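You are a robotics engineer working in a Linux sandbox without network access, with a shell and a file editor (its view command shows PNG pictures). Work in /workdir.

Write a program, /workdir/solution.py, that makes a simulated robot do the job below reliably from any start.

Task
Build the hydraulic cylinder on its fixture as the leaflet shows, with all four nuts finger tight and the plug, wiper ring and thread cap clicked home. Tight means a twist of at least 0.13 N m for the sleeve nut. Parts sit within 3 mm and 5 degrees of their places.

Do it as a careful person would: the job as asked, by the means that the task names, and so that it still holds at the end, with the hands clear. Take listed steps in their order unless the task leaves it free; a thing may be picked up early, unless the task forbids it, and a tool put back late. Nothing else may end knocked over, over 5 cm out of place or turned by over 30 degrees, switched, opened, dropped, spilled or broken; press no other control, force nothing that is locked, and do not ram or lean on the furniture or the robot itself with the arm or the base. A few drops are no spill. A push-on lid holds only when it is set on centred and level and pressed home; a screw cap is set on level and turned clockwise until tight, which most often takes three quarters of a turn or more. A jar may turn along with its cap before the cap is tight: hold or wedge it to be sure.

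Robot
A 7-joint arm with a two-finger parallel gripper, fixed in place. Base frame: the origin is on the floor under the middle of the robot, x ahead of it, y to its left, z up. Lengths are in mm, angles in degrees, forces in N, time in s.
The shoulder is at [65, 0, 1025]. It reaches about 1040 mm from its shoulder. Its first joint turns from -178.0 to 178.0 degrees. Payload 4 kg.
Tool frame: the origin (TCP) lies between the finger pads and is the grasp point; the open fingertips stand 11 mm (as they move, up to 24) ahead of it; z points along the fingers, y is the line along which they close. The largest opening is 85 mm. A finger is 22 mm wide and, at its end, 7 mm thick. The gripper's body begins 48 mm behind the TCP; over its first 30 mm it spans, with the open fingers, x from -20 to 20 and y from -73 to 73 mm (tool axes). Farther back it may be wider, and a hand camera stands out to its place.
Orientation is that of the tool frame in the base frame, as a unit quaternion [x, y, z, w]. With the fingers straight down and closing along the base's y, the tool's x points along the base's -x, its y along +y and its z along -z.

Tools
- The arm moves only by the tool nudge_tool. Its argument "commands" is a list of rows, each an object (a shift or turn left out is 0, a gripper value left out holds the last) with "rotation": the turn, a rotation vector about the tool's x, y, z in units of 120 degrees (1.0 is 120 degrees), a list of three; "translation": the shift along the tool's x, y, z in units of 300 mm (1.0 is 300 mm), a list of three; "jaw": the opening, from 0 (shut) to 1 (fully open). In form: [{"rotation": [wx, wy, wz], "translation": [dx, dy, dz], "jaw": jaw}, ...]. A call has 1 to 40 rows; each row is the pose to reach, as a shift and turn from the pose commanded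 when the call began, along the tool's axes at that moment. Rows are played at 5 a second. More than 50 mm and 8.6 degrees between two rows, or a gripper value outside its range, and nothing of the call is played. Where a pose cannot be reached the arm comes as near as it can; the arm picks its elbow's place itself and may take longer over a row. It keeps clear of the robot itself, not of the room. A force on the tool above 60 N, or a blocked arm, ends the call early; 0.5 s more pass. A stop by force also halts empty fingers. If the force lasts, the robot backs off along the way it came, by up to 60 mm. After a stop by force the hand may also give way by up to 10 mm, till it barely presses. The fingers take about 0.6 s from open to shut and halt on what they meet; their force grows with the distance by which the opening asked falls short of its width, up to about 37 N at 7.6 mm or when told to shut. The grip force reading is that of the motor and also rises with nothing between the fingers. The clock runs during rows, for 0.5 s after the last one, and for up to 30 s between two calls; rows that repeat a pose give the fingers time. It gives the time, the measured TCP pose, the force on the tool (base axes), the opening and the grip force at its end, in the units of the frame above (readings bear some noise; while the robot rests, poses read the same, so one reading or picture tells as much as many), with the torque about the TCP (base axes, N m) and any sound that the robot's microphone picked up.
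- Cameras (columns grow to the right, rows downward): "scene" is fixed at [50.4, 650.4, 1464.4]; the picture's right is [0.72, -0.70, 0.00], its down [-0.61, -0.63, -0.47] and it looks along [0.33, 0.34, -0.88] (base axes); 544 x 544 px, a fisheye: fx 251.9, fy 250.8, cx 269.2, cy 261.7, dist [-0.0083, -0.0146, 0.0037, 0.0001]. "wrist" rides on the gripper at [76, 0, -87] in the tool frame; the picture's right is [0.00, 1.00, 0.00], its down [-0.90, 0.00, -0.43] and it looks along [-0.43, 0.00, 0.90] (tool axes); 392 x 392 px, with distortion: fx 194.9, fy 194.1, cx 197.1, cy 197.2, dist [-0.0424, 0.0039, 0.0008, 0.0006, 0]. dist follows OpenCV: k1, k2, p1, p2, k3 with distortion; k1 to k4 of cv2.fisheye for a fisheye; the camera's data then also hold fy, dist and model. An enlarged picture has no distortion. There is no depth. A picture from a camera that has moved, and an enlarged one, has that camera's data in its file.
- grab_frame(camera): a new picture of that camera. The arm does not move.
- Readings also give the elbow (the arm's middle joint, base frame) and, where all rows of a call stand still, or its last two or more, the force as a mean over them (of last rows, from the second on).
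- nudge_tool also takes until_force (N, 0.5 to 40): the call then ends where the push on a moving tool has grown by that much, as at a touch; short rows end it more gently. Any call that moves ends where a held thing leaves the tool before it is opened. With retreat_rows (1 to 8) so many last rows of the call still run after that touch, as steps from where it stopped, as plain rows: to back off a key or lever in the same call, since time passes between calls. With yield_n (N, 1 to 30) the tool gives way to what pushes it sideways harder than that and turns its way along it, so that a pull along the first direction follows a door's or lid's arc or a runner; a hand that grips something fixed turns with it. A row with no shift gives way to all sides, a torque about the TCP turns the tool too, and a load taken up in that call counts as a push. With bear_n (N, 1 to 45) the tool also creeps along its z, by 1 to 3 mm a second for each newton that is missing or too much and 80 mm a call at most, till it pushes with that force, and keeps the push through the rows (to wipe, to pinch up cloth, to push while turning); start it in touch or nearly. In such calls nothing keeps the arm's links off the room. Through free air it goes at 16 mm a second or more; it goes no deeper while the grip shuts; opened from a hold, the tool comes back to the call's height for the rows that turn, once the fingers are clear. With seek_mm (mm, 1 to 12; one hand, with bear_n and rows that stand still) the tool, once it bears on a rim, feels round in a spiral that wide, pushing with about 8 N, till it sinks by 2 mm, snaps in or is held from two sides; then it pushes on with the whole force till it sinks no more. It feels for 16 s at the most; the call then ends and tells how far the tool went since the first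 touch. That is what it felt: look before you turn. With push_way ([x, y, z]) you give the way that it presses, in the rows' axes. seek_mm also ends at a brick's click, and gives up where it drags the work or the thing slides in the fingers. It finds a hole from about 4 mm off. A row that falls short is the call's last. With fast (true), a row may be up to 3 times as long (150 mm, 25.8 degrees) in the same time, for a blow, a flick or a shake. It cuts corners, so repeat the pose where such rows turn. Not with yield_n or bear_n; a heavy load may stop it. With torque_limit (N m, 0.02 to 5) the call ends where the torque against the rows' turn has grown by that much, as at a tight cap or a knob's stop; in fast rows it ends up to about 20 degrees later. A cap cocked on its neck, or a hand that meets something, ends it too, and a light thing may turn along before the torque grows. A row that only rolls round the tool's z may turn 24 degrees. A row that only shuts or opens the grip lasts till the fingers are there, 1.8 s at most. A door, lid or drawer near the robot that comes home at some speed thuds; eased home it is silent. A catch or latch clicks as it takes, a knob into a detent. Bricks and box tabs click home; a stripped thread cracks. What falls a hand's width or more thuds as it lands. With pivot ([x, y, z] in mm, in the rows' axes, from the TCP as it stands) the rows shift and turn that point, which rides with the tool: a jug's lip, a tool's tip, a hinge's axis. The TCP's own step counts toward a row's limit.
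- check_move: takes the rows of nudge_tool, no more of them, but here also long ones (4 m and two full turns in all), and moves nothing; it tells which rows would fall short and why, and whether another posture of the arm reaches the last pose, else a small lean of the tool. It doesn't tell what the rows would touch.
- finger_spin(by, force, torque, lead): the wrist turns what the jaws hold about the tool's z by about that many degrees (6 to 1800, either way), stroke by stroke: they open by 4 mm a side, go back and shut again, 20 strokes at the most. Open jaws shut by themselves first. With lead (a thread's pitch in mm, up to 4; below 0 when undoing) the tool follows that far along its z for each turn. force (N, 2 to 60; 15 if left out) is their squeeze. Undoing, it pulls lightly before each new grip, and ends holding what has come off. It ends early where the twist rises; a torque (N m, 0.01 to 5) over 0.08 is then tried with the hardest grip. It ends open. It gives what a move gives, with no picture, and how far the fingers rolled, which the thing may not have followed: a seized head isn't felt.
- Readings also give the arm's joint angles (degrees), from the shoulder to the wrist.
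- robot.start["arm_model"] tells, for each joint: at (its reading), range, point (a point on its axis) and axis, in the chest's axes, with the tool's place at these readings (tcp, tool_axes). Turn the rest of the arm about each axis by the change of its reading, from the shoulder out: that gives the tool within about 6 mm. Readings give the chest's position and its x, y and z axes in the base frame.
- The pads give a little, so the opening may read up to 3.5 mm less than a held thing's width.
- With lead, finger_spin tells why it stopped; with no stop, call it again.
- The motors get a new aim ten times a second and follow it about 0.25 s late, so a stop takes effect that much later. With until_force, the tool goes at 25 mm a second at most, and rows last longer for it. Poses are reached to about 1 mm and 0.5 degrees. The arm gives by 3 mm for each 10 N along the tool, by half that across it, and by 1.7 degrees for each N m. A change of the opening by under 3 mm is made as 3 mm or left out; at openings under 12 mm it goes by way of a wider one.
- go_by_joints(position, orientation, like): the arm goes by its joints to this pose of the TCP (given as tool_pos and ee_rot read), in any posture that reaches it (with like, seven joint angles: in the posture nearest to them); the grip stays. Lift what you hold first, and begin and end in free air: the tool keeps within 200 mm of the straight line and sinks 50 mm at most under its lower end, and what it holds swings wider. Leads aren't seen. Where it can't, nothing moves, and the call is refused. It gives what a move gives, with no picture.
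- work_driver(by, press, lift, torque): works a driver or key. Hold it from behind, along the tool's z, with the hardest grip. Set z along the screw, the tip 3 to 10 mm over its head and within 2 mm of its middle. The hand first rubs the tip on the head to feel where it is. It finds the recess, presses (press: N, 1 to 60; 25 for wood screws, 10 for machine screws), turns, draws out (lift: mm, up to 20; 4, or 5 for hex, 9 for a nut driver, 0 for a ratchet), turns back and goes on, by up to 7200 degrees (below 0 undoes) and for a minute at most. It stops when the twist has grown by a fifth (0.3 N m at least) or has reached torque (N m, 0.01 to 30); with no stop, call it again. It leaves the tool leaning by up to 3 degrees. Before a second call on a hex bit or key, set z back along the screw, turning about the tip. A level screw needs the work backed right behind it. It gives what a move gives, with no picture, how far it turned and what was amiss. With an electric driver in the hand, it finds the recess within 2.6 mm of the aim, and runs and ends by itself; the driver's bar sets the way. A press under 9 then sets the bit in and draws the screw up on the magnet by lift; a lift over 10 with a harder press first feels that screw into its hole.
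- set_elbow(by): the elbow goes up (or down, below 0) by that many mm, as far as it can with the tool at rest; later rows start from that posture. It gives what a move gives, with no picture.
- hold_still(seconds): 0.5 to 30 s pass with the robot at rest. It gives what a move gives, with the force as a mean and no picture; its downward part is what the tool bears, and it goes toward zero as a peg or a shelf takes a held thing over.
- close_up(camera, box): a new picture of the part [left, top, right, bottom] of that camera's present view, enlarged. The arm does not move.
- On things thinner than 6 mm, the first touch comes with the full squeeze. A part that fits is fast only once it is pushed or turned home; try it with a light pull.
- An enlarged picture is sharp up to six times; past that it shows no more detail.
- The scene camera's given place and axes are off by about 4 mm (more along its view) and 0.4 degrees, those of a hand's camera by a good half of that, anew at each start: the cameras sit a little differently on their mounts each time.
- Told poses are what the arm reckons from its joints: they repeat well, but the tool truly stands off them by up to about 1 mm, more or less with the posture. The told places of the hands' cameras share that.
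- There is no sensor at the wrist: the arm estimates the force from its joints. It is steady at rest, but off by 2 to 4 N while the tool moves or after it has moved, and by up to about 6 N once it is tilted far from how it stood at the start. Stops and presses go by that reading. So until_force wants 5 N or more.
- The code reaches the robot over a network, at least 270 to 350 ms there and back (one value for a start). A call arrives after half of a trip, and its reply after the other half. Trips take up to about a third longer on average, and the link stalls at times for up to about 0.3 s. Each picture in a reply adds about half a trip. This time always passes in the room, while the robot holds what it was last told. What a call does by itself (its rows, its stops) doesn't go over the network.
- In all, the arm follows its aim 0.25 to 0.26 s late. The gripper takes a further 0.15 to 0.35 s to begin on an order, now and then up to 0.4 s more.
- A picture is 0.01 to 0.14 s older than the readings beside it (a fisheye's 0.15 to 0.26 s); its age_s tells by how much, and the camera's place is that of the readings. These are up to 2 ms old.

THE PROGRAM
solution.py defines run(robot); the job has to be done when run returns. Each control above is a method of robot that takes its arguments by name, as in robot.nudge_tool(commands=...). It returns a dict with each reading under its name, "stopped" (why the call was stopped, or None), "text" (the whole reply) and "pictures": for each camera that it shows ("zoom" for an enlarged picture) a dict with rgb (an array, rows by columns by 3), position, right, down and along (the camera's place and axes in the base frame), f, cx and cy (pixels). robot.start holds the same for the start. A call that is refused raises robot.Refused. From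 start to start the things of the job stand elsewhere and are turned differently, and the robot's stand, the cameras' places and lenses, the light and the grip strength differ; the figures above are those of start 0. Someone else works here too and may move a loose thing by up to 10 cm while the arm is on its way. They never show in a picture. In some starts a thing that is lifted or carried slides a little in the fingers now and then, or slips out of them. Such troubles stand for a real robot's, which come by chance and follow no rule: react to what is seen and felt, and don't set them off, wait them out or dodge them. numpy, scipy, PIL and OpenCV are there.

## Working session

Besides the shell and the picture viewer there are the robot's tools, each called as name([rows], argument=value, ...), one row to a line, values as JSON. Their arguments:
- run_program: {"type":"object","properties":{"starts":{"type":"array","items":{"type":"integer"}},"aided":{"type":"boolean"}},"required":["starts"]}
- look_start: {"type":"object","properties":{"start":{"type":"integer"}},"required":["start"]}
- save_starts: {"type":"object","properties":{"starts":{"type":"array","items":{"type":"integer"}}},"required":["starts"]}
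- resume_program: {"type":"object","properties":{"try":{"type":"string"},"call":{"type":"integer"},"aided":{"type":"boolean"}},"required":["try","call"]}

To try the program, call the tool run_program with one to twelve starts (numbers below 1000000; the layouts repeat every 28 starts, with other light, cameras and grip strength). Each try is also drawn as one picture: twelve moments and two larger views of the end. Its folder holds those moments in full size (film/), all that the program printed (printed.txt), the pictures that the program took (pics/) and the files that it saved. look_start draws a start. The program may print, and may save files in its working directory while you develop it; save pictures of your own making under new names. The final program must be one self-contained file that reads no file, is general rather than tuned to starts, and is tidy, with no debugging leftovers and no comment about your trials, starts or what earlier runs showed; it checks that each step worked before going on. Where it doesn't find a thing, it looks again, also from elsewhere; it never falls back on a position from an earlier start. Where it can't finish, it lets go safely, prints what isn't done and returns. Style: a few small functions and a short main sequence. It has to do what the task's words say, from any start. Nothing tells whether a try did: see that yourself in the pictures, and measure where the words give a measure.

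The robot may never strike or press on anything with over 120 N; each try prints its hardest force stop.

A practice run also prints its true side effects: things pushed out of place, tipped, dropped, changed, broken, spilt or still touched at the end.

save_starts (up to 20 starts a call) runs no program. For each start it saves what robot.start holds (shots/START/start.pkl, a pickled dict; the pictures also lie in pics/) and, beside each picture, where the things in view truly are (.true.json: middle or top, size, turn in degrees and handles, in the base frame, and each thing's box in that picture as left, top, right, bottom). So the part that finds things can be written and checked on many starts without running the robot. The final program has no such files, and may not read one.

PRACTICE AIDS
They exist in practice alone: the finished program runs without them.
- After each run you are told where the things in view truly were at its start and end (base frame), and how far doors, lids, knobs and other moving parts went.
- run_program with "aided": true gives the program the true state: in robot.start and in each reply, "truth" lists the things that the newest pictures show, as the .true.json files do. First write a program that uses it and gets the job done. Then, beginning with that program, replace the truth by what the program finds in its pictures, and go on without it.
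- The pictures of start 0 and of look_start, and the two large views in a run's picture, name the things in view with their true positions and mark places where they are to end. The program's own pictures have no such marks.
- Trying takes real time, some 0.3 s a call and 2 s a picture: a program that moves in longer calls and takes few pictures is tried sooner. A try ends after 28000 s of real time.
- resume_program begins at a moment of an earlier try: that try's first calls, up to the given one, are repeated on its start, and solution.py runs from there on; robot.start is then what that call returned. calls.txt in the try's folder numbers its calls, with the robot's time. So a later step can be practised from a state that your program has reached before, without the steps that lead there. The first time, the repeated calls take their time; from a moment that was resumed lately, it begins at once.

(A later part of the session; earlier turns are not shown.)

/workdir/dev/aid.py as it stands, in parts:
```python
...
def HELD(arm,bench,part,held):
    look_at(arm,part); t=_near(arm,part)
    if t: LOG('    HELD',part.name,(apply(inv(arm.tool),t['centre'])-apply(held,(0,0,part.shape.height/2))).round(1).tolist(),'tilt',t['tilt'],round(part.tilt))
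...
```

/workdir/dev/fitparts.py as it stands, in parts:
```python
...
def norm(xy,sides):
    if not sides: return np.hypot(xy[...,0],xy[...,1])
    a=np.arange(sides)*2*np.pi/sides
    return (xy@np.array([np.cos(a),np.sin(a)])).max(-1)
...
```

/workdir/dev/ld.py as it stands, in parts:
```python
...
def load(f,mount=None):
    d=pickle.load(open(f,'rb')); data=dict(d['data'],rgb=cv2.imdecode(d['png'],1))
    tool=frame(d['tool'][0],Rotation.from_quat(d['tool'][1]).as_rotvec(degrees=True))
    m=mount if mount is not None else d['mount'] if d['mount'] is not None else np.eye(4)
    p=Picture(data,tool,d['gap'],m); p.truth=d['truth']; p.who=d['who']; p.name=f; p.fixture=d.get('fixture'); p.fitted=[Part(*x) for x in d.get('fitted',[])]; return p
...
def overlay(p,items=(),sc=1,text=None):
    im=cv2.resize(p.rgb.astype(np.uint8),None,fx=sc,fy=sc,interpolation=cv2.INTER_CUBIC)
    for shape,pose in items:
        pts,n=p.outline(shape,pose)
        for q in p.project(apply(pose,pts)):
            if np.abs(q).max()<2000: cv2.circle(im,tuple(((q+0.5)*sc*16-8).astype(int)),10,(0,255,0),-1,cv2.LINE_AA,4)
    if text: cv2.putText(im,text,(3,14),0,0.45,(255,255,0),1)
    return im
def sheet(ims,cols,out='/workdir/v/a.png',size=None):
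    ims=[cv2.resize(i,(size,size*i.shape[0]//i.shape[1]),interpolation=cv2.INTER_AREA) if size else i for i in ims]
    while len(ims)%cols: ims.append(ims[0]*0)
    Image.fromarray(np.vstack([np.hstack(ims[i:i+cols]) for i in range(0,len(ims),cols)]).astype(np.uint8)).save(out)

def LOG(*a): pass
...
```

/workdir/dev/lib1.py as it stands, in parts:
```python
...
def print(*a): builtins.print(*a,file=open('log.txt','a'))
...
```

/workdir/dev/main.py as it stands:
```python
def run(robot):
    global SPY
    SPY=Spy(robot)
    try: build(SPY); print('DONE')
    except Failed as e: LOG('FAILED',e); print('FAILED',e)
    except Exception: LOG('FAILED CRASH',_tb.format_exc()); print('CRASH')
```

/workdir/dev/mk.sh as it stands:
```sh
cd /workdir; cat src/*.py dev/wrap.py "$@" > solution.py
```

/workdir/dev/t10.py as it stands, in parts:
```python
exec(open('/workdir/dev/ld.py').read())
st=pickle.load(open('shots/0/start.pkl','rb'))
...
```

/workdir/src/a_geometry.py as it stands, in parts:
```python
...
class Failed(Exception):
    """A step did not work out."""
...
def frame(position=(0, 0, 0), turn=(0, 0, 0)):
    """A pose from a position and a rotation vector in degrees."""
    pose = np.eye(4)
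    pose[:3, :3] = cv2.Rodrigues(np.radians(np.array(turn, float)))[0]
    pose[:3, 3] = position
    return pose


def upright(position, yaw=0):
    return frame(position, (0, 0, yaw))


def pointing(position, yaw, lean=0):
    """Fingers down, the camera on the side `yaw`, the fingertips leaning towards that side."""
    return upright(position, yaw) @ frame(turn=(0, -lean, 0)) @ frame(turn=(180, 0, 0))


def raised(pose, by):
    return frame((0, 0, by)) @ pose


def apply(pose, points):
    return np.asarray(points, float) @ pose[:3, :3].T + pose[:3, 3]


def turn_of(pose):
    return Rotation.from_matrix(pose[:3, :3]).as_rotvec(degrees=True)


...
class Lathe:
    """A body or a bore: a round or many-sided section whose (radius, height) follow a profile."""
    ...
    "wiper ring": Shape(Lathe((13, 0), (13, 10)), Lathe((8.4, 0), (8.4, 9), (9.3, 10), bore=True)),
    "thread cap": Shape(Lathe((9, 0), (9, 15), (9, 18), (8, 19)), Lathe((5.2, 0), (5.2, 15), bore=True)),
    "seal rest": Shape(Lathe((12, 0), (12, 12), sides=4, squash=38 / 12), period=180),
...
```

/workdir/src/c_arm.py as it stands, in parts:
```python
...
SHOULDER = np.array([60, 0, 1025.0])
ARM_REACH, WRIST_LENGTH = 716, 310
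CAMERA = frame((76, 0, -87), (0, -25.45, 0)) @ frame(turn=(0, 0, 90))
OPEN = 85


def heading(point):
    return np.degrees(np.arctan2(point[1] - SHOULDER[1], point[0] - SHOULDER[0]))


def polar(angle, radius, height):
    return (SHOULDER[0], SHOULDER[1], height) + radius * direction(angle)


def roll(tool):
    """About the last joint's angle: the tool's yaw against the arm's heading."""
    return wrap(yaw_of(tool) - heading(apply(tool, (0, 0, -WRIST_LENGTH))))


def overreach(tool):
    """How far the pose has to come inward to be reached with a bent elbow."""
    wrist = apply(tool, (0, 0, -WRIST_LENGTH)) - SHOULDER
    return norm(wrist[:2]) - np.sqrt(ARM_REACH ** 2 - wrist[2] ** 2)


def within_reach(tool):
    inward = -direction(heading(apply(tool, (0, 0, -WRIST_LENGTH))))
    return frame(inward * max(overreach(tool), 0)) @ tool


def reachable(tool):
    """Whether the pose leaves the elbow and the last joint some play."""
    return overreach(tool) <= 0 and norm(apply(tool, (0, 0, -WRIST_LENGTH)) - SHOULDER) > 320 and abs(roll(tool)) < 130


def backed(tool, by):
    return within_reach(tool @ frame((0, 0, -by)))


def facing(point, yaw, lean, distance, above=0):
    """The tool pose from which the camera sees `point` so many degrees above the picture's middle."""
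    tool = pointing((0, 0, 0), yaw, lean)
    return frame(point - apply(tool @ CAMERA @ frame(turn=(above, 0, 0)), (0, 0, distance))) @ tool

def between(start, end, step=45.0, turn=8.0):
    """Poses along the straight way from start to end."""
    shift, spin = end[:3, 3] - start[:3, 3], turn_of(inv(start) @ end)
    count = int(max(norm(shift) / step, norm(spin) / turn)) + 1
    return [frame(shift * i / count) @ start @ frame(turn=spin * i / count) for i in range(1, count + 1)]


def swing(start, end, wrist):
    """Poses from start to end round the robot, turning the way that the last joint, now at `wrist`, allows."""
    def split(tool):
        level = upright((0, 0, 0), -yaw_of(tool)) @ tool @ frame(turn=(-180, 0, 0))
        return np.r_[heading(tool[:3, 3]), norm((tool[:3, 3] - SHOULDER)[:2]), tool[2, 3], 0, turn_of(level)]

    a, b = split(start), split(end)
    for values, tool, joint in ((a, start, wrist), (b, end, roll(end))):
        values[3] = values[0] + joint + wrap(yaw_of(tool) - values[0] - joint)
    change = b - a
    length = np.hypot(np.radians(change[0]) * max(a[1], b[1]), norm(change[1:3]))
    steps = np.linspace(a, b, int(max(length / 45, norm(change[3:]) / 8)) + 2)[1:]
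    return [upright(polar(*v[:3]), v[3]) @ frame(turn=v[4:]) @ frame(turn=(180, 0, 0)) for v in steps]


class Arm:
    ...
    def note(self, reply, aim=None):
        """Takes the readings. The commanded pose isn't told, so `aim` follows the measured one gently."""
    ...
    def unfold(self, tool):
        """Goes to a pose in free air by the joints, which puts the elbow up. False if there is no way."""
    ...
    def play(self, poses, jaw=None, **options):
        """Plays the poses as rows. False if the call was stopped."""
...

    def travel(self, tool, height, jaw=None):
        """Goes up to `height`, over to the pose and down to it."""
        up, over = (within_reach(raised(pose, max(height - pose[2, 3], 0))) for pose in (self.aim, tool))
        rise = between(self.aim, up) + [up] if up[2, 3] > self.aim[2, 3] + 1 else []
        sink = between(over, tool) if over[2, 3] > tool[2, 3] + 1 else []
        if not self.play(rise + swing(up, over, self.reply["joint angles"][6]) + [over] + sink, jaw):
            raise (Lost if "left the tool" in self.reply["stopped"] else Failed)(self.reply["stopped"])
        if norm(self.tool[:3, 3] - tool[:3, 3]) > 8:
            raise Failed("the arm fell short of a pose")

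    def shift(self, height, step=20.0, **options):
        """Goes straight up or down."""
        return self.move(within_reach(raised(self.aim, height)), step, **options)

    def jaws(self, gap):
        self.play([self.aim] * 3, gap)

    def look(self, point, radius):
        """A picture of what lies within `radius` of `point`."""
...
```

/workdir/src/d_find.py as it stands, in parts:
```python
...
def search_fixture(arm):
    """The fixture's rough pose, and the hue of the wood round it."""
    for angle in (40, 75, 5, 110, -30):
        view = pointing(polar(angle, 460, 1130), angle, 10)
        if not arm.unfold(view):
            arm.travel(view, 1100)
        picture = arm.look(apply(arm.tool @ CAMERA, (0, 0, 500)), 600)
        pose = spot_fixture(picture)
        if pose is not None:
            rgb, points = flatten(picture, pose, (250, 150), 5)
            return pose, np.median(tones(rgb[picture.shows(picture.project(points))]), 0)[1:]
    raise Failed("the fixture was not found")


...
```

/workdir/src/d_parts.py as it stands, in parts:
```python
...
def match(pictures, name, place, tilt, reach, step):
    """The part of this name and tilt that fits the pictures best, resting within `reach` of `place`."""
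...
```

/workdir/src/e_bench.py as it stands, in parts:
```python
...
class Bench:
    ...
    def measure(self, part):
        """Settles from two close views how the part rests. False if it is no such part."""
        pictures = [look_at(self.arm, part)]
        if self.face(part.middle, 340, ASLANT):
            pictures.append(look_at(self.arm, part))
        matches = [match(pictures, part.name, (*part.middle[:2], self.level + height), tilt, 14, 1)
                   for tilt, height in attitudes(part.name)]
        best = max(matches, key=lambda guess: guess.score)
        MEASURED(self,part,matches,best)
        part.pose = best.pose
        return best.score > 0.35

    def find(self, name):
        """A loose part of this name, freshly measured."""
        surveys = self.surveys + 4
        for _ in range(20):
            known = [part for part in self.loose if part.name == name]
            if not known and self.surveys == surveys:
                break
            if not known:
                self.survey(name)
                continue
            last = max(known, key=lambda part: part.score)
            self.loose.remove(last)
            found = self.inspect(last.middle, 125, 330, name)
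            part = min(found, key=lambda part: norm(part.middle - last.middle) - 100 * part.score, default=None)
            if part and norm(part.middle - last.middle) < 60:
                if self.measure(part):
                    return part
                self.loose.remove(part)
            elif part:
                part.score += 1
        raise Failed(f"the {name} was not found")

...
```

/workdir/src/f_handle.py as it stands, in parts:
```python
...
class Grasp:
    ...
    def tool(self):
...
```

```bash
cd /workdir; cat > dev/sm.py <<'EOF'
import sys,glob,re
short={'port plug':'plug','barrel seal':'seal','cylinder barrel':'barrel','piston rod':'rod','stop tube':'tube','gland bush':'gland','head cap':'head','sleeve nut':'nut','wiper ring':'wiper','thread cap':'cap'}
for d in sorted(glob.glob(f'/workdir/runs/{sys.argv[1]}*')):
    out=[]
    for l in open(d+'/log.txt'):
        if re.match(r'    |FAILED|REFUSED|  File|\w+Error',l) and re.search(sys.argv[2],l):
            l=l.strip()
            for a,b in short.items(): l=l.replace(a,b)
            out.append(re.sub(r'(\d)\.0\b',r'\1',l).replace(', ',',')[:150])
    print('##',d[-11:],' | '.join(out))
EOF
python3 dev/sm.py 027 'measured|plan|LOST|LAID|FLIP|RECOV|FAIL|REFUSED' | sed -E "s/ at \[[^]]*\]//g; s/measured/m/g"
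```

```text
## 027_start49 m nut [(0,0.89),(90,0.28)] true (0,[0.3,0.2,-0.4]) | LAID nut | m nut [(0,0.19),(90,0.82)] true (90,[-0.2,0.3,0.2]) | plan nut 90 turn 63 lean 50 -90 w 17 0 r 550 11.4 | FLIPPED nut -89.99990584584347 | m nut [(0,0.63),(90,0.35)] true None | plan nut 0 turn -30 lean 0 0 w 17 0 r 547 11.7 | RECOVERED nut | m nut [(0,0.9),(90,0.35)] true (180,[0.3,0,-0.4]) | m tube [(0,0.71),(90,0.31)] true (0,[0.1,-0.2,-0.4]) | LAID tube | m tube [(0,0.2),(90,0.79)] true (90,[-0,-0.3,-0.7]) | plan tube 90 turn 61 lean -40 90 w 29.3 0 r 456 11.4 | LOST tube the fingers did not close on the tube | m tube [(0,0.22),(90,0.85)] true (90,[-0.5,-0.2,-0.6]) | plan tube 90 turn -28 lean 0 0 w 22 0 r 502 6.7 | m tube [(0,0.16),(90,0.81)] true (90,[-0.1,0.2,-0.6]) | plan tube 90 turn 61 lean -40 90 w 29.3 0 r 469 11.4 | m tube [(0,0.72),(90,0.29)] true None | plan tube 0 turn -5 lean 0 0 w 29.3 0 r 453 11.9 | RECOVERED after loss tube
## 027_start51 m tube [(0,0.75),(90,0.25)] true (0,[0.2,-0,-0.2]) | LOST tube the arm fell short of a pose | m tube [(0,0.78),(90,0.26)] true None | plan tube 0 turn -6 lean 0 0 w 29.3 0 r 618 11.9 | RECOVERED after loss tube | m wiper [(0,0.76),(90,0.24)] true (0,[0.4,0.8,-0.2]) | LAID wiper | m wiper [(0,0.18),(90,0.72)] true (90,[-0.3,0.3,-0.3]) | plan wiper 90 turn -30 lean 0 0 w 25.7 0 r 453 6.7 | FLIPPED wiper 0 | m wiper [(0,0.15),(90,0.75)] true (90,[0.5,-0.1,-0.2]) | plan wiper 90 turn -60 lean 50 -90 w 25.7 0 r 450 11.4 | m wiper [(0,0.76),(90,0.25)] true None | plan wiper 0 turn 6 lean 0 0 w 25.7 0 r 453 11.9 | RECOVERED wiper | m wiper [(0,0.75),(90,0.24)] true None
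## 027_start53 m cap [(0,0.75),(90,0.24),(180,0.46)] true (0,[-0.2,-0.2,-0.1]) | LAID cap | m cap [(0,0.35),(90,0.78),(180,0.39)] true (90,[-0,0.5,-0.6]) | plan cap 90 turn -60 lean -40 90 w 18 0 r 432 11.4 | FLIPPED cap 90.00006053068493 | m cap [(0,0.65),(90,0.23),(180,0.68)] true (180,[-0.9,-0.1,-1.1]) | plan cap 180 turn -4 lean 50 -90 w 18 0 r 635 12 | m cap [(0,0.31),(90,0.56),(180,0.21)] true (90,[-0.9,-1.2,-0.6]) | plan cap 90 turn 1 lean 0 0 w 19 0 r 631 7 | m cap [(0,0.44),(90,0.73),(180,0.37)] true (90,[-0.6,-0.2,-0.6]) | plan cap 90 turn 1 lean 50 -90 w 18 0 r 636 12 | m cap [(0,0.82),(90,0.26),(180,0.44)] true (0,[-0.3,-0.1,-0.1]) | plan cap 0 turn -4 lean 0 0 w 18 0 r 636 12 | RECOVERED cap | m cap [(0,0.81),(90,0.25),(180,0.44)] true (0,[0.4,-0.6,-0.1]) | LOST nut the arm fell short of a pose | m nut [(0,0.86),(90,0.25)] true (0,[0.2,0.5,-0.6]) | plan nut 0 turn 18 lean 0 0 w 17 0 r 358 11.8 | RECOVERED after loss nut
## 027_start54 m tube [(0,0.65),(90,0.26)] true (0,[-0.6,-0.8,-0.6]) | LOST tube the tube slipped out | m tube [(0,0.7),(90,0.28)] true (0,[-0.7,-0.6,-0.6]) | plan tube 0 turn 5 lean 0 0 w 29.3 0 r 450 11.9 | RECOVERED after loss tube | m wiper [(0,0.49),(90,0.18)] true (0,[-0.6,-0.9,-0.6]) | LAID wiper | m wiper [(0,0.1),(90,0.71)] true (90,[-0.4,-1.1,-0.6]) | plan wiper 90 turn -88 lean -40 90 w 25.7 0 r 641 11.1 | FLIPPED wiper 89.99956131580726 | m wiper [(0,0.59),(90,0.18)] true None | plan wiper 0 turn 1 lean 0 0 w 25.7 0 r 626 12 | RECOVERED wiper | m wiper [(0,0.52),(90,0.21)] true (180,[-0,-0.8,-0.6])
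## 027_start55 m plug [(0,0.53),(90,0.28),(180,0.21)] true (0,[0.5,0.1,0.2]) | LAID plug | m plug [(0,0.2),(90,0.73),(180,0.31)] true (90,[0.8,0.1,-0.9]) | plan plug 90 turn 0 lean 0 0 w 21 0 r 586 7 | LOST plug the plug has been moved | m plug [(0,0.22),(90,0.65),(180,0.31)] true (90,[0.9,0.3,-0.9]) | plan plug 90 turn 90 lean -40 90 w 18.8 0 r 586 11.1 | FAILED the arm fell short of a pose
## 027_start56 m tube [(0,0.73),(90,0.29)] true (0,[0.1,1.2,0.4]) | LOST tube the fingers did not close on the tube | m tube [(0,0.83),(90,0.33)] true (0,[-0.5,1.3,0.4]) | plan tube 0 turn -14 lean 0 0 w 29.3 0 r 526 11.9 | LOST tube the tube slipped out | m tube [(0,0.75),(90,0.36)] true (0,[0.2,1.5,0.4]) | plan tube 0 turn 4 lean 0 0 w 29.3 0 r 484 12 | RECOVERED after loss tube | m wiper [(0,0.7),(90,0.2)] true (0,[-0.5,1.1,0.4]) | LAID wiper | m wiper [(0,0.16),(90,0.87)] true (90,[0.4,0.9,0.4]) | plan wiper 90 turn 90 lean -40 90 w 25.7 0 r 442 11.1 | FLIPPED wiper 90.00039572028298 | m wiper [(0,0.76),(90,0.23)] true None | plan wiper 0 turn 7 lean 0 0 w 25.7 0 r 443 11.9 | RECOVERED wiper | m wiper [(0,0.78),(90,0.25)] true None
## 027_start57 m cap [(0,0.8),(90,0.3),(180,0.57)] true (0,[0.5,0.4,1]) | LAID cap | m cap [(0,0.31),(90,0.62),(180,0.33)] true (90,[0.5,1,0.5]) | plan cap 90 turn -62 lean 50 -90 w 18 0 r 522 11.4 | FLIPPED cap -89.9999121376967 | m cap [(0,0.5),(90,0.38),(180,0.72)] true (180,[0.5,0.5,-0.1]) | plan cap 180 turn 31 lean 50 -90 w 18 0 r 520 11.7 | m cap [(0,0.38),(90,0.68),(180,0.33)] true (90,[0.5,1.1,0.5]) | plan cap 90 turn -61 lean -40 90 w 18 0 r 520 11.4 | m cap [(0,0.83),(90,0.32),(180,0.58)] true (0,[0.5,1.3,1]) | plan cap 0 turn -3 lean 0 0 w 18 0 r 586 12 | RECOVERED cap | m cap [(0,0.71),(90,0.28),(180,0.48)] true (0,[0.3,0.6,1]) | m nut [(0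,0.72),(90,0.31)] true (0,[1,0.2,0.5]) | LAID nut | m nut [(0,0.82),(90,0.29)] true (0,[0.1,0.6,0.5]) | m nut [(0,0.82),(90,0.33)] true (0,[0.1,0.5,0.5]) | plan nut 0 turn -17 lean 0 0 w 17 0 r 555 11.8 | RECOVERED nut | m nut [(0,0.84),(90,0.25)] true (0,[-0.1,0.9,0.5])
## 027_start58 m rod [(0,0.88),(96,0.1)] true (0,[-0.9,-0.3,-0.1]) | LAID rod | m rod [(0,0.32),(96,0.76)] true (96,[-0.6,-0.6,-0.3]) | plan rod 96 turn -90 lean 50 -96 w 15.8 0 r 623 11.1 | m rod [(0,0.83),(96,0.13)] true (0,[-0.8,-0.7,-0.1]) | plan rod 0 turn 1 lean 0 0 w 15.8 0 r 626 12 | RECOVERED rod | m rod [(0,0.84),(96,0.13)] true (0,[-0.5,0.1,-0.1]) | m plug [(0,0.78),(90,0.26),(180,0.2)] true (0,[-0.2,-0.2,0.4]) | LAID plug | m plug [(0,0.2),(90,0.74),(180,0.3)] true (90,[-0.2,0.1,-0.7]) | plan plug 90 turn 91 lean -40 90 w 18.8 0 r 538 10.4 | FLIPPED plug 90.00011478937023 | m plug [(0,0.32),(90,0.32),(180,0.89)] true (180,[-0.1,-0.3,-0.6]) | plan plug 180 turn -33 lean 50 -90 w 18.8 0 r 506 11.7 | m plug [(0,0.31),(90,0.65),(180,0.26)] true (90,[0,-0.1,0.3]) | plan plug 90 turn 2 lean 0 0 w 21 0 r 512 7 | m plug [(0,0.19),(90,0.78),(180,0.2)] true (90,[-0.3,-0,0.3]) | plan plug 90 turn 60 lean 50 -90 w 18.8 0 r 539 11.4 | m plug [(0,0.86),(90,0.28),(180,0.21)] true (0,[-0.3,-0.3,0.4]) | plan plug 0 turn -3 lean 0 0 w 18.8 0 r 507 12 | RECOVERED plug | m plug [(0,0.88),(90,0.24),(180,0.21)] true (0,[-0.5,0.2,0.4])
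```

```bash
cd /workdir; export OMP_NUM_THREADS=1 OPENBLAS_NUM_THREADS=1; for s in 51 53 55; do grep -v close_up runs/027_start$s/log.txt | grep -B3 "fell short of a pose" | cut -c1-420; echo; done
cat > dev/t12.py <<'EOF'
exec(open('/workdir/dev/ld.py').read())
ims=[]
for r,ns in (('49',('nut','tube')),('54',('wiper',)),('53',('cap',)),('56',('wiper',)),('57',('cap',))):
    L=open(f'runs/027_start{r}/log.txt').read().split('\n'); seen=set()
    for i,l in enumerate(L):
        if l.startswith('    measured') and any(n in l for n in ns):
            m=re.search(r'true (None|\((\d+))',l); key=(l.split()[2],m.group(2) or '180')
            if key in seen or key[1]=='90' and r!='49': continue
            seen.add(key)
            k=[int(x.split()[0]) for x in L[i-4:i] if 'look_at<measure' in x]
            for n in k:
                ims.append(overlay(load(f'runs/027_start{r}/p{n:04d}.pk'),text=None)[90:302,90:302].copy()); cv2.putText(ims[-1],' '.join(key),(3,14),0,0.5,(255,255,0))
sheet(ims,8,size=190)
EOF
python3 dev/t12.py
```

```text
39 99.2 nudge_ jaws<take {'commands': 3, 'd': [0.0, 0.0, -0.0], 'jaw': 0.0} p[99.0, 789.7, 768.5] yaw30.0 z[37.9 22. ] F[-1.1, 0.9, 1.2] T[-0.36, 0.14, -0.03] g28.9/46.6 j[103, 78, -2, 39, 59, 61, -103]  ['mean force: [-1.0, 1.14, 1.13]']
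41 101.7 nudge_ take {'commands': 6, 'd': [45.9, -0.0, -38.6], 'jaw': -1.0} p[98.4, 789.6, 828.3] yaw30.0 z[37.8 22. ] F[-1.0, 0.8, 0.4] T[-0.31, 0.09, -0.09] g28.9/46.3 j[103, 73, -2, 40, 57, 64, -99]  
42 106.2 nudge_ travel<carry<put_down {'commands': 30, 'd': [-60.4, 171.4, -9.2], 'jaw': -1.0} p[128.1, 689.7, 935.0] yaw111.3 z[ 0.7 -1.6] F[-1.4, 0.7, -0.9] T[-0.06, -0.17, -0.01] g28.9/46.9 j[84, 72, -40, 3, 41, 107, 26]  ['out of reach, approached as far as the arm can: row 17 (row 17: joint 4 at its end (1 is at the shoulder); short by 6.0 mm and 7.0 degrees)']
    LOST stop tube the arm fell short of a pose

    measured thread cap [(0, 0.81), (90, 0.25), (180, 0.44)] true (0, [0.4, -0.6, -0.1]) at [-210.0, -119.0, 10.0]
132 314.4 nudge_ travel<face<inspect<find {'commands': 12, 'd': [-236.8, 262.2, -132.2], 'jaw': 85.0} p[363.7, 26.7, 980.7] yaw4.8 z[9.8 1.1] F[0.9, 1.2, 0.0] T[0.04, 0.12, 0.02] g84.7/0.1 j[115, 10, 123, 125, 166, -52, -160]  
135 318.5 nudge_ travel<face<measure<find {'commands': 5, 'd': [154.8, -0.0, 62.2], 'jaw': 85.0} p[385.1, 28.6, 976.3] yaw5.0 z[8.7 0.5] F[2.5, -0.9, -0.2] T[0.12, 0.3, 0.08] g84.7/0.1 j[97, 3, 97, 122, 176, -50, -173]  ['out of reach, approached as far as the arm can: row 1 (row 1: joint 5 at its end (1 is at the shoulder); short by 20.0 mm and 1.0 degrees)']
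    LOST sleeve nut the arm fell short of a pose

    measured port plug [(0, 0.22), (90, 0.65), (180, 0.31)] true (90, [0.9, 0.3, -0.9]) at [-150.0, -89.0, 9.0]
    plan port plug 90 turn 90 lean -40 90 w 18.8 0 r 586 11.1
61 148.5 nudge_ travel<take<fetch {'commands': 17, 'd': [-70.1, -61.8, 149.1], 'jaw': 31.8} p[546.1, 405.6, 954.3] yaw68.0 z[ -5.  -12.4] F[0.5, -0.3, 1.4] T[-0.14, -0.15, -0.14] g31.5/0.0 j[42, 70, 1, 4, 6, 118, 28]  ['out of reach, approached as far as the arm can: row 5 (row 5: joint 6 at its end (1 is at the shoulder); short by 5.0 mm and 5.0 degrees)']
FAILED the arm fell short of a pose
```

View /workdir/v/a.png

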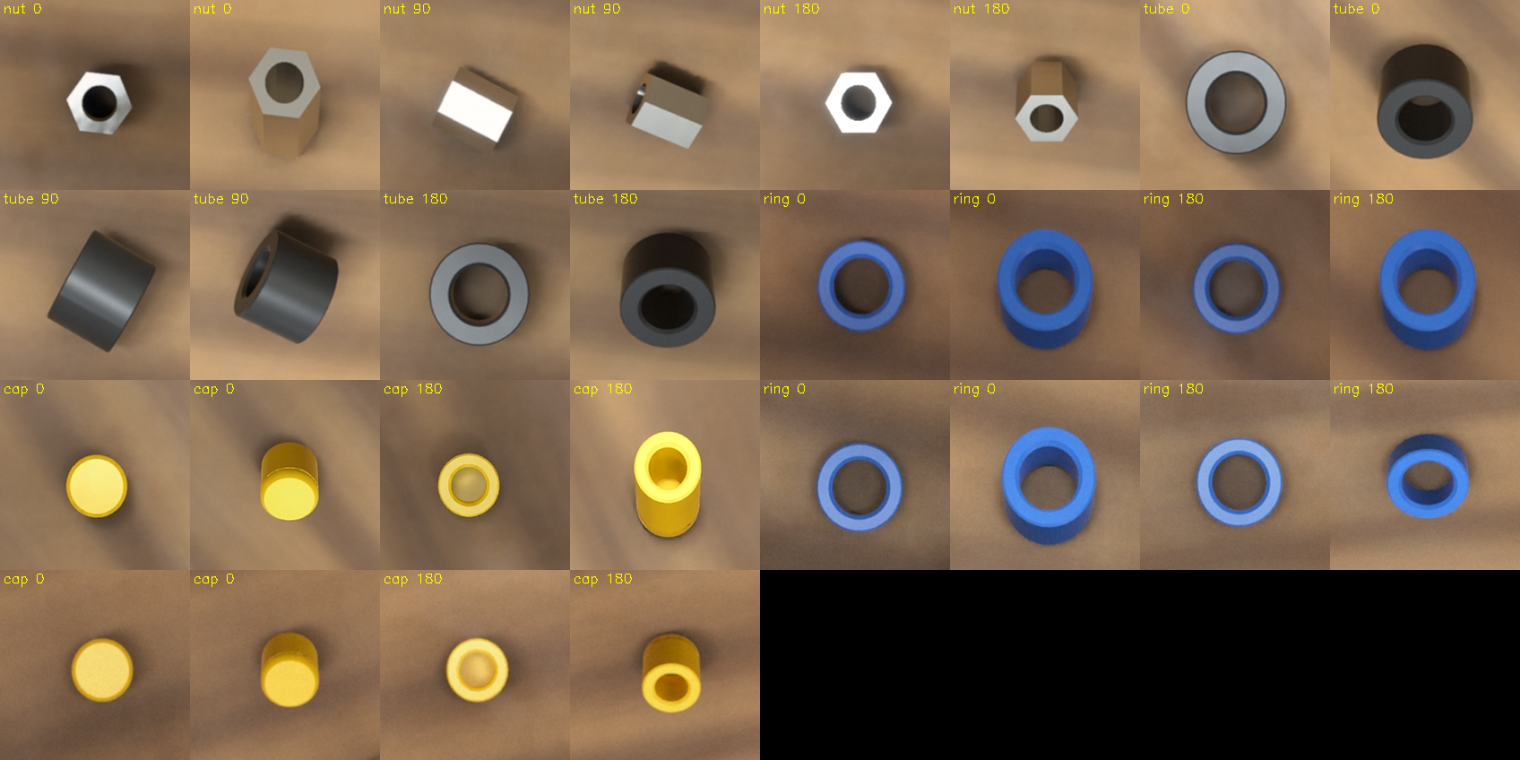

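```bash
cd /workdir; grep -v close_up runs/027_start53/log.txt | grep -E "^[0-9]+ " | awk '$1>=50 && $1<=136' | grep travel | sed -E "s/^([0-9]+) [0-9.]+ nudge_ ([a-z_<]+) \{.*\} (p\[[^]]*\]) (yaw[^ ]*) (z\[[^]]*\]).* (j\[[^]]*\]).*/\1 \2 \3 \4 \5 \6/" | cut -c1-140 | tail -22; grep -h set_elb runs/0*/log.txt | head -3 | cut -c1-300
```

```text
52 travel<take p[525.8, 11.5, 820.3] yaw-51.5 z[-22.7  28.9] j[-6, 58, 17, 70, -35, 91, -21]
58 travel<carry<put_down p[323.0, 568.2, 783.9] yaw3.6 z[43.8  3. ] j[108, 66, 39, 84, 26, 36, -108]
63 travel<face<inspect<find<fetch p[315.9, 524.6, 980.0] yaw63.9 z[4.3 8.7] j[48, 36, -28, 73, 19, 65, -14]
66 travel<face<measure<find<fetch p[247.5, 382.8, 937.2] yaw63.7 z[ 8.7 17.4] j[38, 14, -31, 119, 17, 30, -17]
68 travel<take<fetch p[297.4, 499.4, 819.3] yaw60.0 z[22. 38.] j[95, 49, 37, 132, 16, -46, -37]
74 travel<carry<put_down<fetch p[325.2, 576.8, 784.1] yaw154.0 z[ 33.2 -16.2] j[70, 75, -38, 48, 72, 93, 48]
79 travel<face<inspect<find<fetch p[318.0, 523.2, 978.8] yaw63.9 z[4.4 8.9] j[37, 43, -54, 73, 39, 71, -26]
82 travel<face<measure<find<fetch p[245.1, 379.8, 936.2] yaw64.0 z[ 8.6 17.6] j[17, 22, -60, 119, 39, 35, -38]
84 travel<take<fetch p[337.1, 567.1, 821.8] yaw64.8 z[ 0.1 -0.1] j[46, 63, -46, 58, 42, 73, -22]
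90 travel<carry<put_down<fetch p[339.3, 570.2, 787.1] yaw-25.7 z[-0.1  0.2] j[52, 62, -29, 60, 28, 65, -105]
95 travel<face<inspect<find<fetch p[316.6, 524.4, 980.3] yaw63.5 z[4.4 8.8] j[38, 43, -53, 73, 38, 71, -26]
98 travel<face<measure<find<fetch p[248.5, 382.9, 936.5] yaw63.2 z[ 8.7 17.3] j[18, 22, -59, 118, 39, 36, -38]
100 travel<take<fetch p[305.3, 496.4, 818.6] yaw64.6 z[18.7 39.6] j[30, 56, -47, 130, 154, 53, -132]
106 travel<carry<put_down<fetch p[325.6, 577.0, 786.1] yaw153.5 z[ 33.  -16.4] j[103, 82, 71, 50, 149, -78, -90]
111 travel<face<inspect<find<fetch p[317.0, 523.6, 979.7] yaw64.1 z[4.5 9. ] j[99, 50, 78, 76, 126, -82, -143]
114 travel<face<measure<find<fetch p[247.3, 381.8, 937.1] yaw64.2 z[ 8.4 17.8] j[99, 14, 43, 121, 157, -31, -157]
116 travel<take<fetch p[339.6, 570.8, 823.4] yaw60.0 z[0.1 0.1] j[84, 62, 50, 59, 135, -76, -160]
122 travel<carry<put_down p[339.0, 570.4, 788.8] yaw64.0 z[-0.3  0.1] j[83, 65, 49, 61, 134, -72, -155]
127 travel<face<inspect<find p[315.5, 523.3, 980.6] yaw64.0 z[4.5 8.9] j[94, 42, 59, 76, 140, -72, -152]
130 travel<face<measure<find p[247.0, 382.5, 936.7] yaw63.9 z[ 8.8 17.5] j[100, 14, 44, 121, 158, -30, -158]
132 travel<face<inspect<find p[363.7, 26.7, 980.7] yaw4.8 z[9.8 1.1] j[115, 10, 123, 125, 166, -52, -160]
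135 travel<face<measure<find p[385.1, 28.6, 976.3] yaw5.0 z[8.7 0.5] j[97, 3, 97, 122, 176, -50, -173]
```

```bash
cd /workdir; cat > dev/held.py <<'EOF'
import glob,re,sys,numpy as np
rows=[]
for d in sorted(glob.glob('/workdir/runs/*')):
    if d.split('/')[-1][:3]<sys.argv[1]: continue
    try: L=open(d+'/log.txt').read().split('\n')
    except: continue
    for l in L:
        m=re.match(r'    HELD ([a-z ]+) (\[.*\]) tilt (\S+) (\S+)',l)
        if m: rows.append((d[-11:],m[1],eval(m[2]),float(m[3]),float(m[4])))
print(len(rows))
for r in rows:
    dt=min(abs(r[3]-r[4]),abs(180-r[3]-r[4]))
    if np.abs(r[2]).max()>float(sys.argv[2]) or dt>1.5: print(r)
EOF
python3 dev/held.py 021 1.4
```

```text
59
('026_start49', 'port plug', [-1.0, 0.5, 0.6], 175.0, 0.0)
('026_start49', 'thread cap', [-0.2, 1.7, 1.2], 90.0, 90.0)
('027_start53', 'thread cap', [-1.1, -0.1, -1.9], 90.0, 90.0)
('027_start57', 'thread cap', [1.1, -0.2, 2.8], 90.0, 90.0)
('027_start57', 'thread cap', [0.4, 0.4, 2.5], 179.0, 0.0)
('027_start57', 'thread cap', [0.8, -2.3, 1.1], 90.0, 90.0)
('027_start57', 'thread cap', [0.1, 0.2, -1.8], 1.0, 0.0)
('027_start57', 'thread cap', [-1.8, 0.5, 1.3], 1.0, 1.0)
('027_start57', 'sleeve nut', [-2.7, -0.6, 0.2], 90.0, 90.0)
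('027_start57', 'sleeve nut', [-1.0, 1.2, 1.7], 1.0, 1.0)
('027_start58', 'port plug', [-0.1, -0.3, -0.1], 173.0, 0.0)
```

```bash
cd /workdir; export OMP_NUM_THREADS=1 OPENBLAS_NUM_THREADS=1; python3 - <<'EOF'
s=open('src/a_geometry.py').read()
s=s.replace('Lathe((5.2, 0), (5.2, 15), bore=True))','Lathe((6.1, 0), (5, 1.1), (5, 15), bore=True))')
open('src/a_geometry.py','w').write(s)
s=open('src/c_arm.py').read()
s=s.replace("ARM_REACH, WRIST_LENGTH = 716, 310\n","UPPER_ARM, FOREARM, WRIST_LENGTH, ARM_REACH = 421, 314, 310, 716\n")
s=s.replace("OPEN = 85\n","OPEN, HIGH = 85, 1080\n")
a=s.index('def reachable'); b=s.index('def backed')
s=s[:a]+'''def reachable(tool):
    """Whether the pose leaves all joints some play, with the elbow up and the wrist bent downward."""
    wrist = apply(tool, (0, 0, -WRIST_LENGTH))
    span = norm(wrist - SHOULDER)
    if overreach(tool) > 0 or span < 320 or abs(roll(tool)) > 130:
        return False
    pitch = np.arcsin((SHOULDER[2] - wrist[2]) / span) + np.arccos((FOREARM ** 2 + span ** 2 - UPPER_ARM ** 2) / (2 * FOREARM * span))
    forearm = upright(wrist, heading(wrist)) @ frame(turn=(0, np.degrees(pitch), 0))
    ahead, _, up = (inv(forearm) @ tool)[:3, 2]
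    return ahead > -0.33 and up < -0.15


'''+s[b:]
s=s.replace('''    steps = np.linspace(a, b, int(max(length / 45, norm(change[3:]) / 8)) + 2)[1:]
    return [upright(polar(*v[:3]), v[3]) @ frame(turn=v[4:]) @ frame(turn=(180, 0, 0)) for v in steps]
''','''    steps = np.linspace(a, b, int(max(length / 44, norm(change[3:]) / 7.8)) + 2)[1:]
    poses = [start] + [within_reach(upright(polar(*v[:3]), v[3]) @ frame(turn=v[4:]) @ frame(turn=(180, 0, 0))) for v in steps]
    return [pose for pair in zip(poses, poses[1:]) for pose in between(*pair)]


def lookout(angle):
    return pointing(polar(angle, 460, HIGH + 50), angle, 10)
''')
a=s.index('    def travel'); b=s.index('    def shift')
s=s[:a]+'''    def travel(self, tool, height, jaw=None):
        """Goes up to `height`, over to the pose and down to it. Where the joints run out, it starts anew from high up."""
        for height in (height, HIGH):
            if abs(self.reply["joint angles"][2]) > 25:
                self.note(self.robot.set_elbow(by=300), self.aim)
            up, over = (within_reach(raised(pose, max(height - pose[2, 3], 0))) for pose in (self.aim, tool))
            rise = between(self.aim, up) + [up] if norm(up - self.aim) > 1 else []
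            sink = between(over, tool) if over[2, 3] > tool[2, 3] + 1 else []
            if not self.play(rise + swing(up, over, self.reply["joint angles"][6]) + [over] + sink, jaw):
                raise (Lost if "left the tool" in self.reply["stopped"] else Failed)(self.reply["stopped"])
            if norm(self.tool[:3, 3] - tool[:3, 3]) < 8 and norm(turn_of(inv(tool) @ self.tool)) < 3:
                return
            LOG('    SHORT')
            self.shift(max(HIGH - self.tool[2, 3], 0))
            self.unfold(lookout(heading(self.tool[:3, 3])))
        raise Failed("the arm fell short of a pose")

'''+s[b:]
open('src/c_arm.py','w').write(s)
s=open('src/d_find.py').read()
s=s.replace('''        view = pointing(polar(angle, 460, 1130), angle, 10)
        if not arm.unfold(view):
            arm.travel(view, 1100)
''','''        if not arm.unfold(lookout(angle)):
            arm.travel(lookout(angle), HIGH)
''')
open('src/d_find.py','w').write(s)
EOF
cat > dev/t13.py <<'EOF'
exec(open('/workdir/dev/ld.py').read())
for r,ns in (('027_start53',('cap',)),('027_start57',('cap',)),('026_start49',('cap',))):
    L=open(f'runs/{r}/log.txt').read().split('\n')
    for i,l in enumerate(L):
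        if l.startswith('    measured') and any(n in l for n in ns):
            k=[int(x.split()[0]) for x in L[i-4:i] if 'look_at<measure' in x]
            ps=[load(f'runs/{r}/p{n:04d}.pk') for n in k]; t=[t for t in ps[0].truth if t['name']=='thread cap'][0]
            print(r,t['tilt'],[round(match(ps,'thread cap',(*t['centre'][:2],ps[0].fixture[2,3]),tl,6,1).score,2) for tl in (0,90,180)])
EOF
python3 dev/t13.py; sh dev/mk.sh dev/aid.py dev/main.py; python3 -c "import solution"
```

```text
027_start53 0 [np.float64(0.77), np.float64(0.33), np.float64(0.3)]
027_start53 90 [np.float64(0.34), np.float64(0.82), np.float64(0.39)]
027_start53 180 [np.float64(0.65), np.float64(0.22), np.float64(0.75)]
027_start53 90 [np.float64(0.3), np.float64(0.83), np.float64(0.29)]
027_start53 90 [np.float64(0.4), np.float64(0.73), np.float64(0.22)]
027_start53 0 [np.float64(0.82), np.float64(0.19), np.float64(0.42)]
027_start53 0 [np.float64(0.81), np.float64(0.25), np.float64(0.41)]
027_start57 0 [np.float64(0.8), np.float64(0.26), np.float64(0.33)]
027_start57 90 [np.float64(0.38), np.float64(0.65), np.float64(0.22)]
027_start57 180 [np.float64(0.51), np.float64(0.39), np.float64(0.71)]
027_start57 90 [np.float64(0.41), np.float64(0.73), np.float64(0.32)]
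027_start57 0 [np.float64(0.83), np.float64(0.32), np.float64(0.49)]
027_start57 0 [np.float64(0.71), np.float64(0.28), np.float64(0.28)]
026_start49 0 [np.float64(0.85), np.float64(0.28), np.float64(0.32)]
026_start49 90 [np.float64(0.49), np.float64(0.51), np.float64(0.27)]
026_start49 90 [np.float64(0.34), np.float64(0.67), np.float64(0.31)]
026_start49 90 [np.float64(0.43), np.float64(0.78), np.float64(0.4)]
026_start49 90 [np.float64(0.34), np.float64(0.73), np.float64(0.34)]
026_start49 90 [np.float64(0.3), np.float64(0.8), np.float64(0.28)]
026_start49 90 [np.float64(0.34), np.float64(0.8), np.float64(0.35)]
026_start49 90 [np.float64(0.33), np.float64(0.73), np.float64(0.25)]
026_start49 90 [np.float64(0.37), np.float64(0.71), np.float64(0.35)]
026_start49 90 [np.float64(0.32), np.float64(0.69), np.float64(0.26)]
```

```bash
cd /workdir; python3 - <<'EOF'
s=open('src/e_bench.py').read()
s=s.replace("best = max(matches, key=lambda guess: guess.score)\n","best = max(matches, key=lambda guess: guess.score + 0.1 * (guess.tilt > 150))   # an underside has more edges to miss\n")
open('src/e_bench.py','w').write(s)
EOF
sh dev/mk.sh dev/aid.py dev/main.py; python3 -c "import solution"
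```

```text
(no output)
```

run_program(starts=[57,59,60,61,62,63], aided=true)

```text
start 57: the program ran to its end; ended at 1554 s after 485 calls; force stops 0; side effects: none; picture: runs/028_start57/film.png
truly, at the start (base frame, mm): barrel seal middle [302.0, 387.0, 754.0], turned -64.0 degrees; cylinder barrel middle [298.0, 620.0, 775.0], turned 49.0 degrees; piston rod middle [180.0, 656.0, 808.0], turned 162.0 degrees; stop tube middle [411.0, 261.0, 751.0], turned -26.0 degrees; gland bush middle [485.0, 592.0, 749.0], turned 24.0 degrees; head cap middle [617.0, 527.0, 754.0], turned 13.0 degrees; sleeve nut middle [700.0, 251.0, 750.0], turned -61.0 degrees; sleeve nut middle [807.0, 266.0, 750.0], turned -80.0 degrees; sleeve nut middle [422.0, 520.0, 750.0], turned -94.0 degrees; sleeve nut middle [582.0, 187.0, 750.0], turned -148.0 degrees; wiper ring middle [755.0, 376.0, 745.0], turned -150.0 degrees; port plug middle [608.0, 328.0, 750.0], turned -85.0 degrees; thread cap middle [609.0, 238.0, 749.0], turned 151.0 degrees
truly, at the end (base frame, mm): piston rod middle [495.0, 439.0, 852.0], turned 123.0 degrees; head cap middle [495.0, 439.0, 870.0], turned 44.0 degrees; sleeve nut middle [495.0, 481.0, 882.0], turned 178.0 degrees; sleeve nut middle [537.0, 439.0, 882.0], turned 109.0 degrees; sleeve nut middle [495.0, 396.0, 882.0], turned -5.0 degrees; sleeve nut middle [452.0, 439.0, 882.0], turned 161.0 degrees; wiper ring middle [495.0, 439.0, 889.0], turned -142.0 degrees; port plug middle [553.0, 381.0, 779.0], turned -67.0 degrees; thread cap middle [495.0, 439.0, 916.0], turned 166.0 degrees; seal rest middle [302.0, 387.0, 746.0], turned -64.0 degrees; cylinder leaflet middle [775.0, 616.0, 873.0], turned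 -45.0 degrees
the fingers did not close on the port plug; trying again
the cylinder barrel slipped out; trying again
the gland bush slipped out; trying again
DONE

start 59: the program ran to its end; ended at 1713 s after 541 calls; force stops 0; side effects: cy guard is still touched; picture: runs/028_start59/film.png
truly, at the start (base frame, mm): barrel seal middle [292.0, 383.0, 754.0], turned -69.0 degrees; cylinder barrel middle [126.0, 710.0, 775.0], turned -129.0 degrees; piston rod middle [125.0, 503.0, 808.0], turned 140.0 degrees; stop tube middle [219.0, 784.0, 751.0], turned -110.0 degrees; gland bush middle [351.0, 677.0, 749.0], turned -107.0 degrees; head cap middle [469.0, 578.0, 754.0], turned 163.0 degrees; sleeve nut middle [444.0, 235.0, 750.0], turned 26.0 degrees; sleeve nut middle [694.0, 318.0, 750.0], turned -58.0 degrees; sleeve nut middle [608.0, 466.0, 750.0], turned -122.0 degrees; sleeve nut middle [677.0, 236.0, 750.0], turned -118.0 degrees; wiper ring middle [554.0, 504.0, 745.0], turned 20.0 degrees; port plug middle [712.0, 409.0, 750.0], turned 167.0 degrees; thread cap middle [391.0, 316.0, 749.0], turned 2.0 degrees; seal rest middle [292.0, 383.0, 746.0], turned -69.0 degrees
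truly, at the end (base frame, mm): cylinder barrel middle [424.0, 439.0, 812.0], turned -175.0 degrees; piston rod middle [424.0, 439.0, 852.0], turned 82.0 degrees; head cap middle [424.0, 439.0, 870.0], turned 134.0 degrees; sleeve nut middle [424.0, 481.0, 882.0], turned -122.0 degrees; sleeve nut middle [424.0, 396.0, 882.0], turned 173.0 degrees; sleeve nut middle [467.0, 439.0, 882.0], turned 50.0 degrees; sleeve nut middle [382.0, 439.0, 882.0], turned 31.0 degrees; wiper ring middle [424.0, 439.0, 889.0], turned 15.0 degrees; port plug middle [482.0, 381.0, 779.0], turned 179.0 degrees; thread cap middle [424.0, 438.0, 917.0], turned 31.0 degrees; seal rest middle [292.0, 383.0, 746.0], turned -69.0 degrees; cylinder leaflet middle [650.0, 703.0, 873.0], turned -45.0 degrees
the piston rod slipped out; trying again
the gland bush slipped out; trying again
the sleeve nut slipped out; trying again
the sleeve nut slipped out; trying again
FAILED the thread cap does not go in

start 60: the program ran to its end; ended at 1265 s after 355 calls; force stops 0; side effects: none; picture: runs/028_start60/film.png
truly, at the start (base frame, mm): barrel seal middle [244.0, 552.0, 754.0], turned -31.0 degrees; cylinder barrel middle [444.0, 602.0, 775.0], turned -40.0 degrees; piston rod middle [259.0, 706.0, 808.0], turned 133.0 degrees; stop tube middle [325.0, 396.0, 751.0], turned -29.0 degrees; gland bush middle [72.0, 611.0, 749.0], turned -14.0 degrees; head cap middle [776.0, 337.0, 754.0], turned -114.0 degrees; sleeve nut middle [588.0, 371.0, 750.0], turned 16.0 degrees; sleeve nut middle [557.0, 291.0, 750.0], turned 174.0 degrees; sleeve nut middle [613.0, 55.0, 750.0], turned -59.0 degrees; sleeve nut middle [377.0, 319.0, 750.0], turned 50.0 degrees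; wiper ring middle [747.0, 193.0, 745.0], turned 98.0 degrees; port plug middle [555.0, 527.0, 750.0], turned 85.0 degrees; thread cap middle [584.0, 425.0, 749.0], turned 115.0 degrees; seal rest middle [244.0, 552.0, 746.0], turned -31.0 degrees
truly, at the end (base frame, mm): cylinder barrel middle [424.0, 439.0, 812.0], turned -49.0 degrees; piston rod middle [424.0, 439.0, 852.0], turned 100.0 degrees; head cap middle [424.0, 439.0, 870.0], turned -46.0 degrees; sleeve nut middle [424.0, 396.0, 884.0], turned -47.0 degrees; sleeve nut middle [382.0, 439.0, 882.0], turned 151.0 degrees; sleeve nut middle [467.0, 439.0, 882.0], turned 109.0 degrees; sleeve nut middle [424.0, 481.0, 884.0], turned 74.0 degrees; port plug middle [482.0, 381.0, 779.0], turned 87.0 degrees; thread cap middle [584.0, 425.0, 749.0], turned 115.0 degrees; seal rest middle [244.0, 552.0, 746.0], turned -31.0 degrees; cylinder leaflet middle [658.0, 655.0, 873.0], turned -51.0 degrees
FAILED the nut does not turn: it turns too hard, or the strokes slip, at about 0.23 N m

start 61: the program ran to its end; ended at 1161 s after 328 calls; force stops 0; side effects: none; picture: runs/028_start61/film.png
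truly, at the start (base frame, mm): barrel seal middle [197.0, 505.0, 754.0], turned -33.0 degrees; cylinder barrel middle [391.0, 778.0, 775.0], turned -26.0 degrees; piston rod middle [387.0, 585.0, 808.0], turned -75.0 degrees; stop tube middle [292.0, 652.0, 751.0], turned 30.0 degrees; gland bush middle [333.0, 383.0, 749.0], turned -163.0 degrees; head cap middle [741.0, 214.0, 754.0], turned -155.0 degrees; sleeve nut middle [433.0, 204.0, 750.0], turned -17.0 degrees; sleeve nut middle [294.0, 452.0, 750.0], turned -24.0 degrees; sleeve nut middle [585.0, 439.0, 750.0], turned 23.0 degrees; sleeve nut middle [505.0, 105.0, 750.0], turned 34.0 degrees; wiper ring middle [524.0, 156.0, 745.0], turned 53.0 degrees; port plug middle [372.0, 257.0, 750.0], turned -144.0 degrees; thread cap middle [511.0, 308.0, 749.0], turned 150.0 degrees; seal rest middle [197.0, 505.0, 746.0], turned -33.0 degrees
truly, at the end (base frame, mm): cylinder barrel middle [424.0, 439.0, 812.0], turned -41.0 degrees; piston rod middle [424.0, 439.0, 852.0], turned -87.0 degrees; head cap middle [424.0, 439.0, 870.0], turned -135.0 degrees; sleeve nut middle [424.0, 396.0, 884.0], turned -46.0 degrees; sleeve nut middle [424.0, 481.0, 884.0], turned -165.0 degrees; sleeve nut middle [382.0, 439.0, 882.0], turned -25.0 degrees; sleeve nut middle [467.0, 439.0, 882.0], turned -132.0 degrees; wiper ring middle [524.0, 156.0, 745.0], turned 53.0 degrees; port plug middle [482.0, 381.0, 779.0], turned -144.0 degrees; thread cap middle [511.0, 308.0, 749.0], turned 150.0 degrees; seal rest middle [197.0, 505.0, 746.0], turned -33.0 degrees; cylinder leaflet middle [668.0, 618.0, 873.0], turned -62.0 degrees
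the cylinder barrel has been moved; trying again
FAILED the nut does not turn: it turns too hard, or the strokes slip, at about 0.23 N m

start 62: the program ran to its end; ended at 1120 s after 310 calls; force stops 0; side effects: none; picture: runs/028_start62/film.png
truly, at the start (base frame, mm): barrel seal middle [215.0, 470.0, 754.0], turned -39.0 degrees; cylinder barrel middle [253.0, 385.0, 775.0], turned -65.0 degrees; piston rod middle [71.0, 594.0, 808.0], turned -39.0 degrees; stop tube middle [164.0, 397.0, 751.0], turned 47.0 degrees; gland bush middle [170.0, 629.0, 749.0], turned 9.0 degrees; head cap middle [291.0, 572.0, 754.0], turned -35.0 degrees; sleeve nut middle [273.0, 306.0, 750.0], turned -47.0 degrees; sleeve nut middle [537.0, 173.0, 750.0], turned 54.0 degrees; sleeve nut middle [459.0, 218.0, 750.0], turned -149.0 degrees; sleeve nut middle [650.0, 391.0, 750.0], turned 104.0 degrees; wiper ring middle [362.0, 206.0, 745.0], turned -86.0 degrees; port plug middle [513.0, 471.0, 750.0], turned -24.0 degrees; thread cap middle [493.0, 242.0, 749.0], turned -169.0 degrees
truly, at the end (base frame, mm): cylinder barrel middle [389.0, 403.0, 812.0], turned -80.0 degrees; piston rod middle [389.0, 403.0, 852.0], turned -83.0 degrees; head cap middle [389.0, 404.0, 870.0], turned -45.0 degrees; sleeve nut middle [347.0, 403.0, 882.0], turned -147.0 degrees; sleeve nut middle [431.0, 403.0, 882.0], turned -130.0 degrees; sleeve nut middle [389.0, 445.0, 884.0], turned -166.0 degrees; sleeve nut middle [389.0, 361.0, 884.0], turned 14.0 degrees; wiper ring middle [362.0, 206.0, 745.0], turned -86.0 degrees; port plug middle [447.0, 345.0, 779.0], turned -25.0 degrees; thread cap middle [493.0, 242.0, 749.0], turned -169.0 degrees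; seal rest middle [215.0, 470.0, 746.0], turned -39.0 degrees; cylinder leaflet middle [683.0, 557.0, 873.0], turned -49.0 degrees
FAILED the nut does not turn: it turns too hard, or the strokes slip, at about 0.22 N m

start 63: the program ran to its end; ended at 1213 s after 342 calls; force stops 0; side effects: none; picture: runs/028_start63/film.png
truly, at the start (base frame, mm): barrel seal middle [215.0, 485.0, 754.0], turned -17.0 degrees; cylinder barrel middle [212.0, 625.0, 775.0], turned 40.0 degrees; piston rod middle [354.0, 617.0, 808.0], turned -139.0 degrees; stop tube middle [327.0, 417.0, 751.0], turned 174.0 degrees; gland bush middle [240.0, 742.0, 749.0], turned -114.0 degrees; head cap middle [654.0, 94.0, 754.0], turned 34.0 degrees; sleeve nut middle [528.0, 306.0, 750.0], turned 80.0 degrees; sleeve nut middle [432.0, 238.0, 750.0], turned 142.0 degrees; sleeve nut middle [482.0, 605.0, 750.0], turned 140.0 degrees; sleeve nut middle [743.0, 406.0, 750.0], turned 145.0 degrees; wiper ring middle [429.0, 315.0, 745.0], turned 27.0 degrees; port plug middle [727.0, 161.0, 750.0], turned 107.0 degrees; thread cap middle [542.0, 183.0, 749.0], turned 129.0 degrees; seal rest middle [215.0, 485.0, 746.0], turned -17.0 degrees
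truly, at the end (base frame, mm): cylinder barrel middle [460.0, 474.0, 812.0], turned 8.0 degrees; piston rod middle [460.0, 475.0, 852.0], turned -162.0 degrees; head cap middle [460.0, 474.0, 870.0], turned 44.0 degrees; sleeve nut middle [459.0, 516.0, 884.0], turned 14.0 degrees; sleeve nut middle [459.0, 432.0, 884.0], turned 74.0 degrees; sleeve nut middle [502.0, 474.0, 882.0], turned -68.0 degrees; sleeve nut middle [417.0, 474.0, 882.0], turned 71.0 degrees; wiper ring middle [429.0, 315.0, 745.0], turned 27.0 degrees; port plug middle [517.0, 416.0, 779.0], turned 136.0 degrees; seal rest middle [215.0, 484.0, 746.0], turned -18.0 degrees; cylinder leaflet middle [649.0, 719.0, 873.0], turned -59.0 degrees
FAILED the nut does not turn: it turns too hard, or the strokes slip, at about 0.29 N m
```

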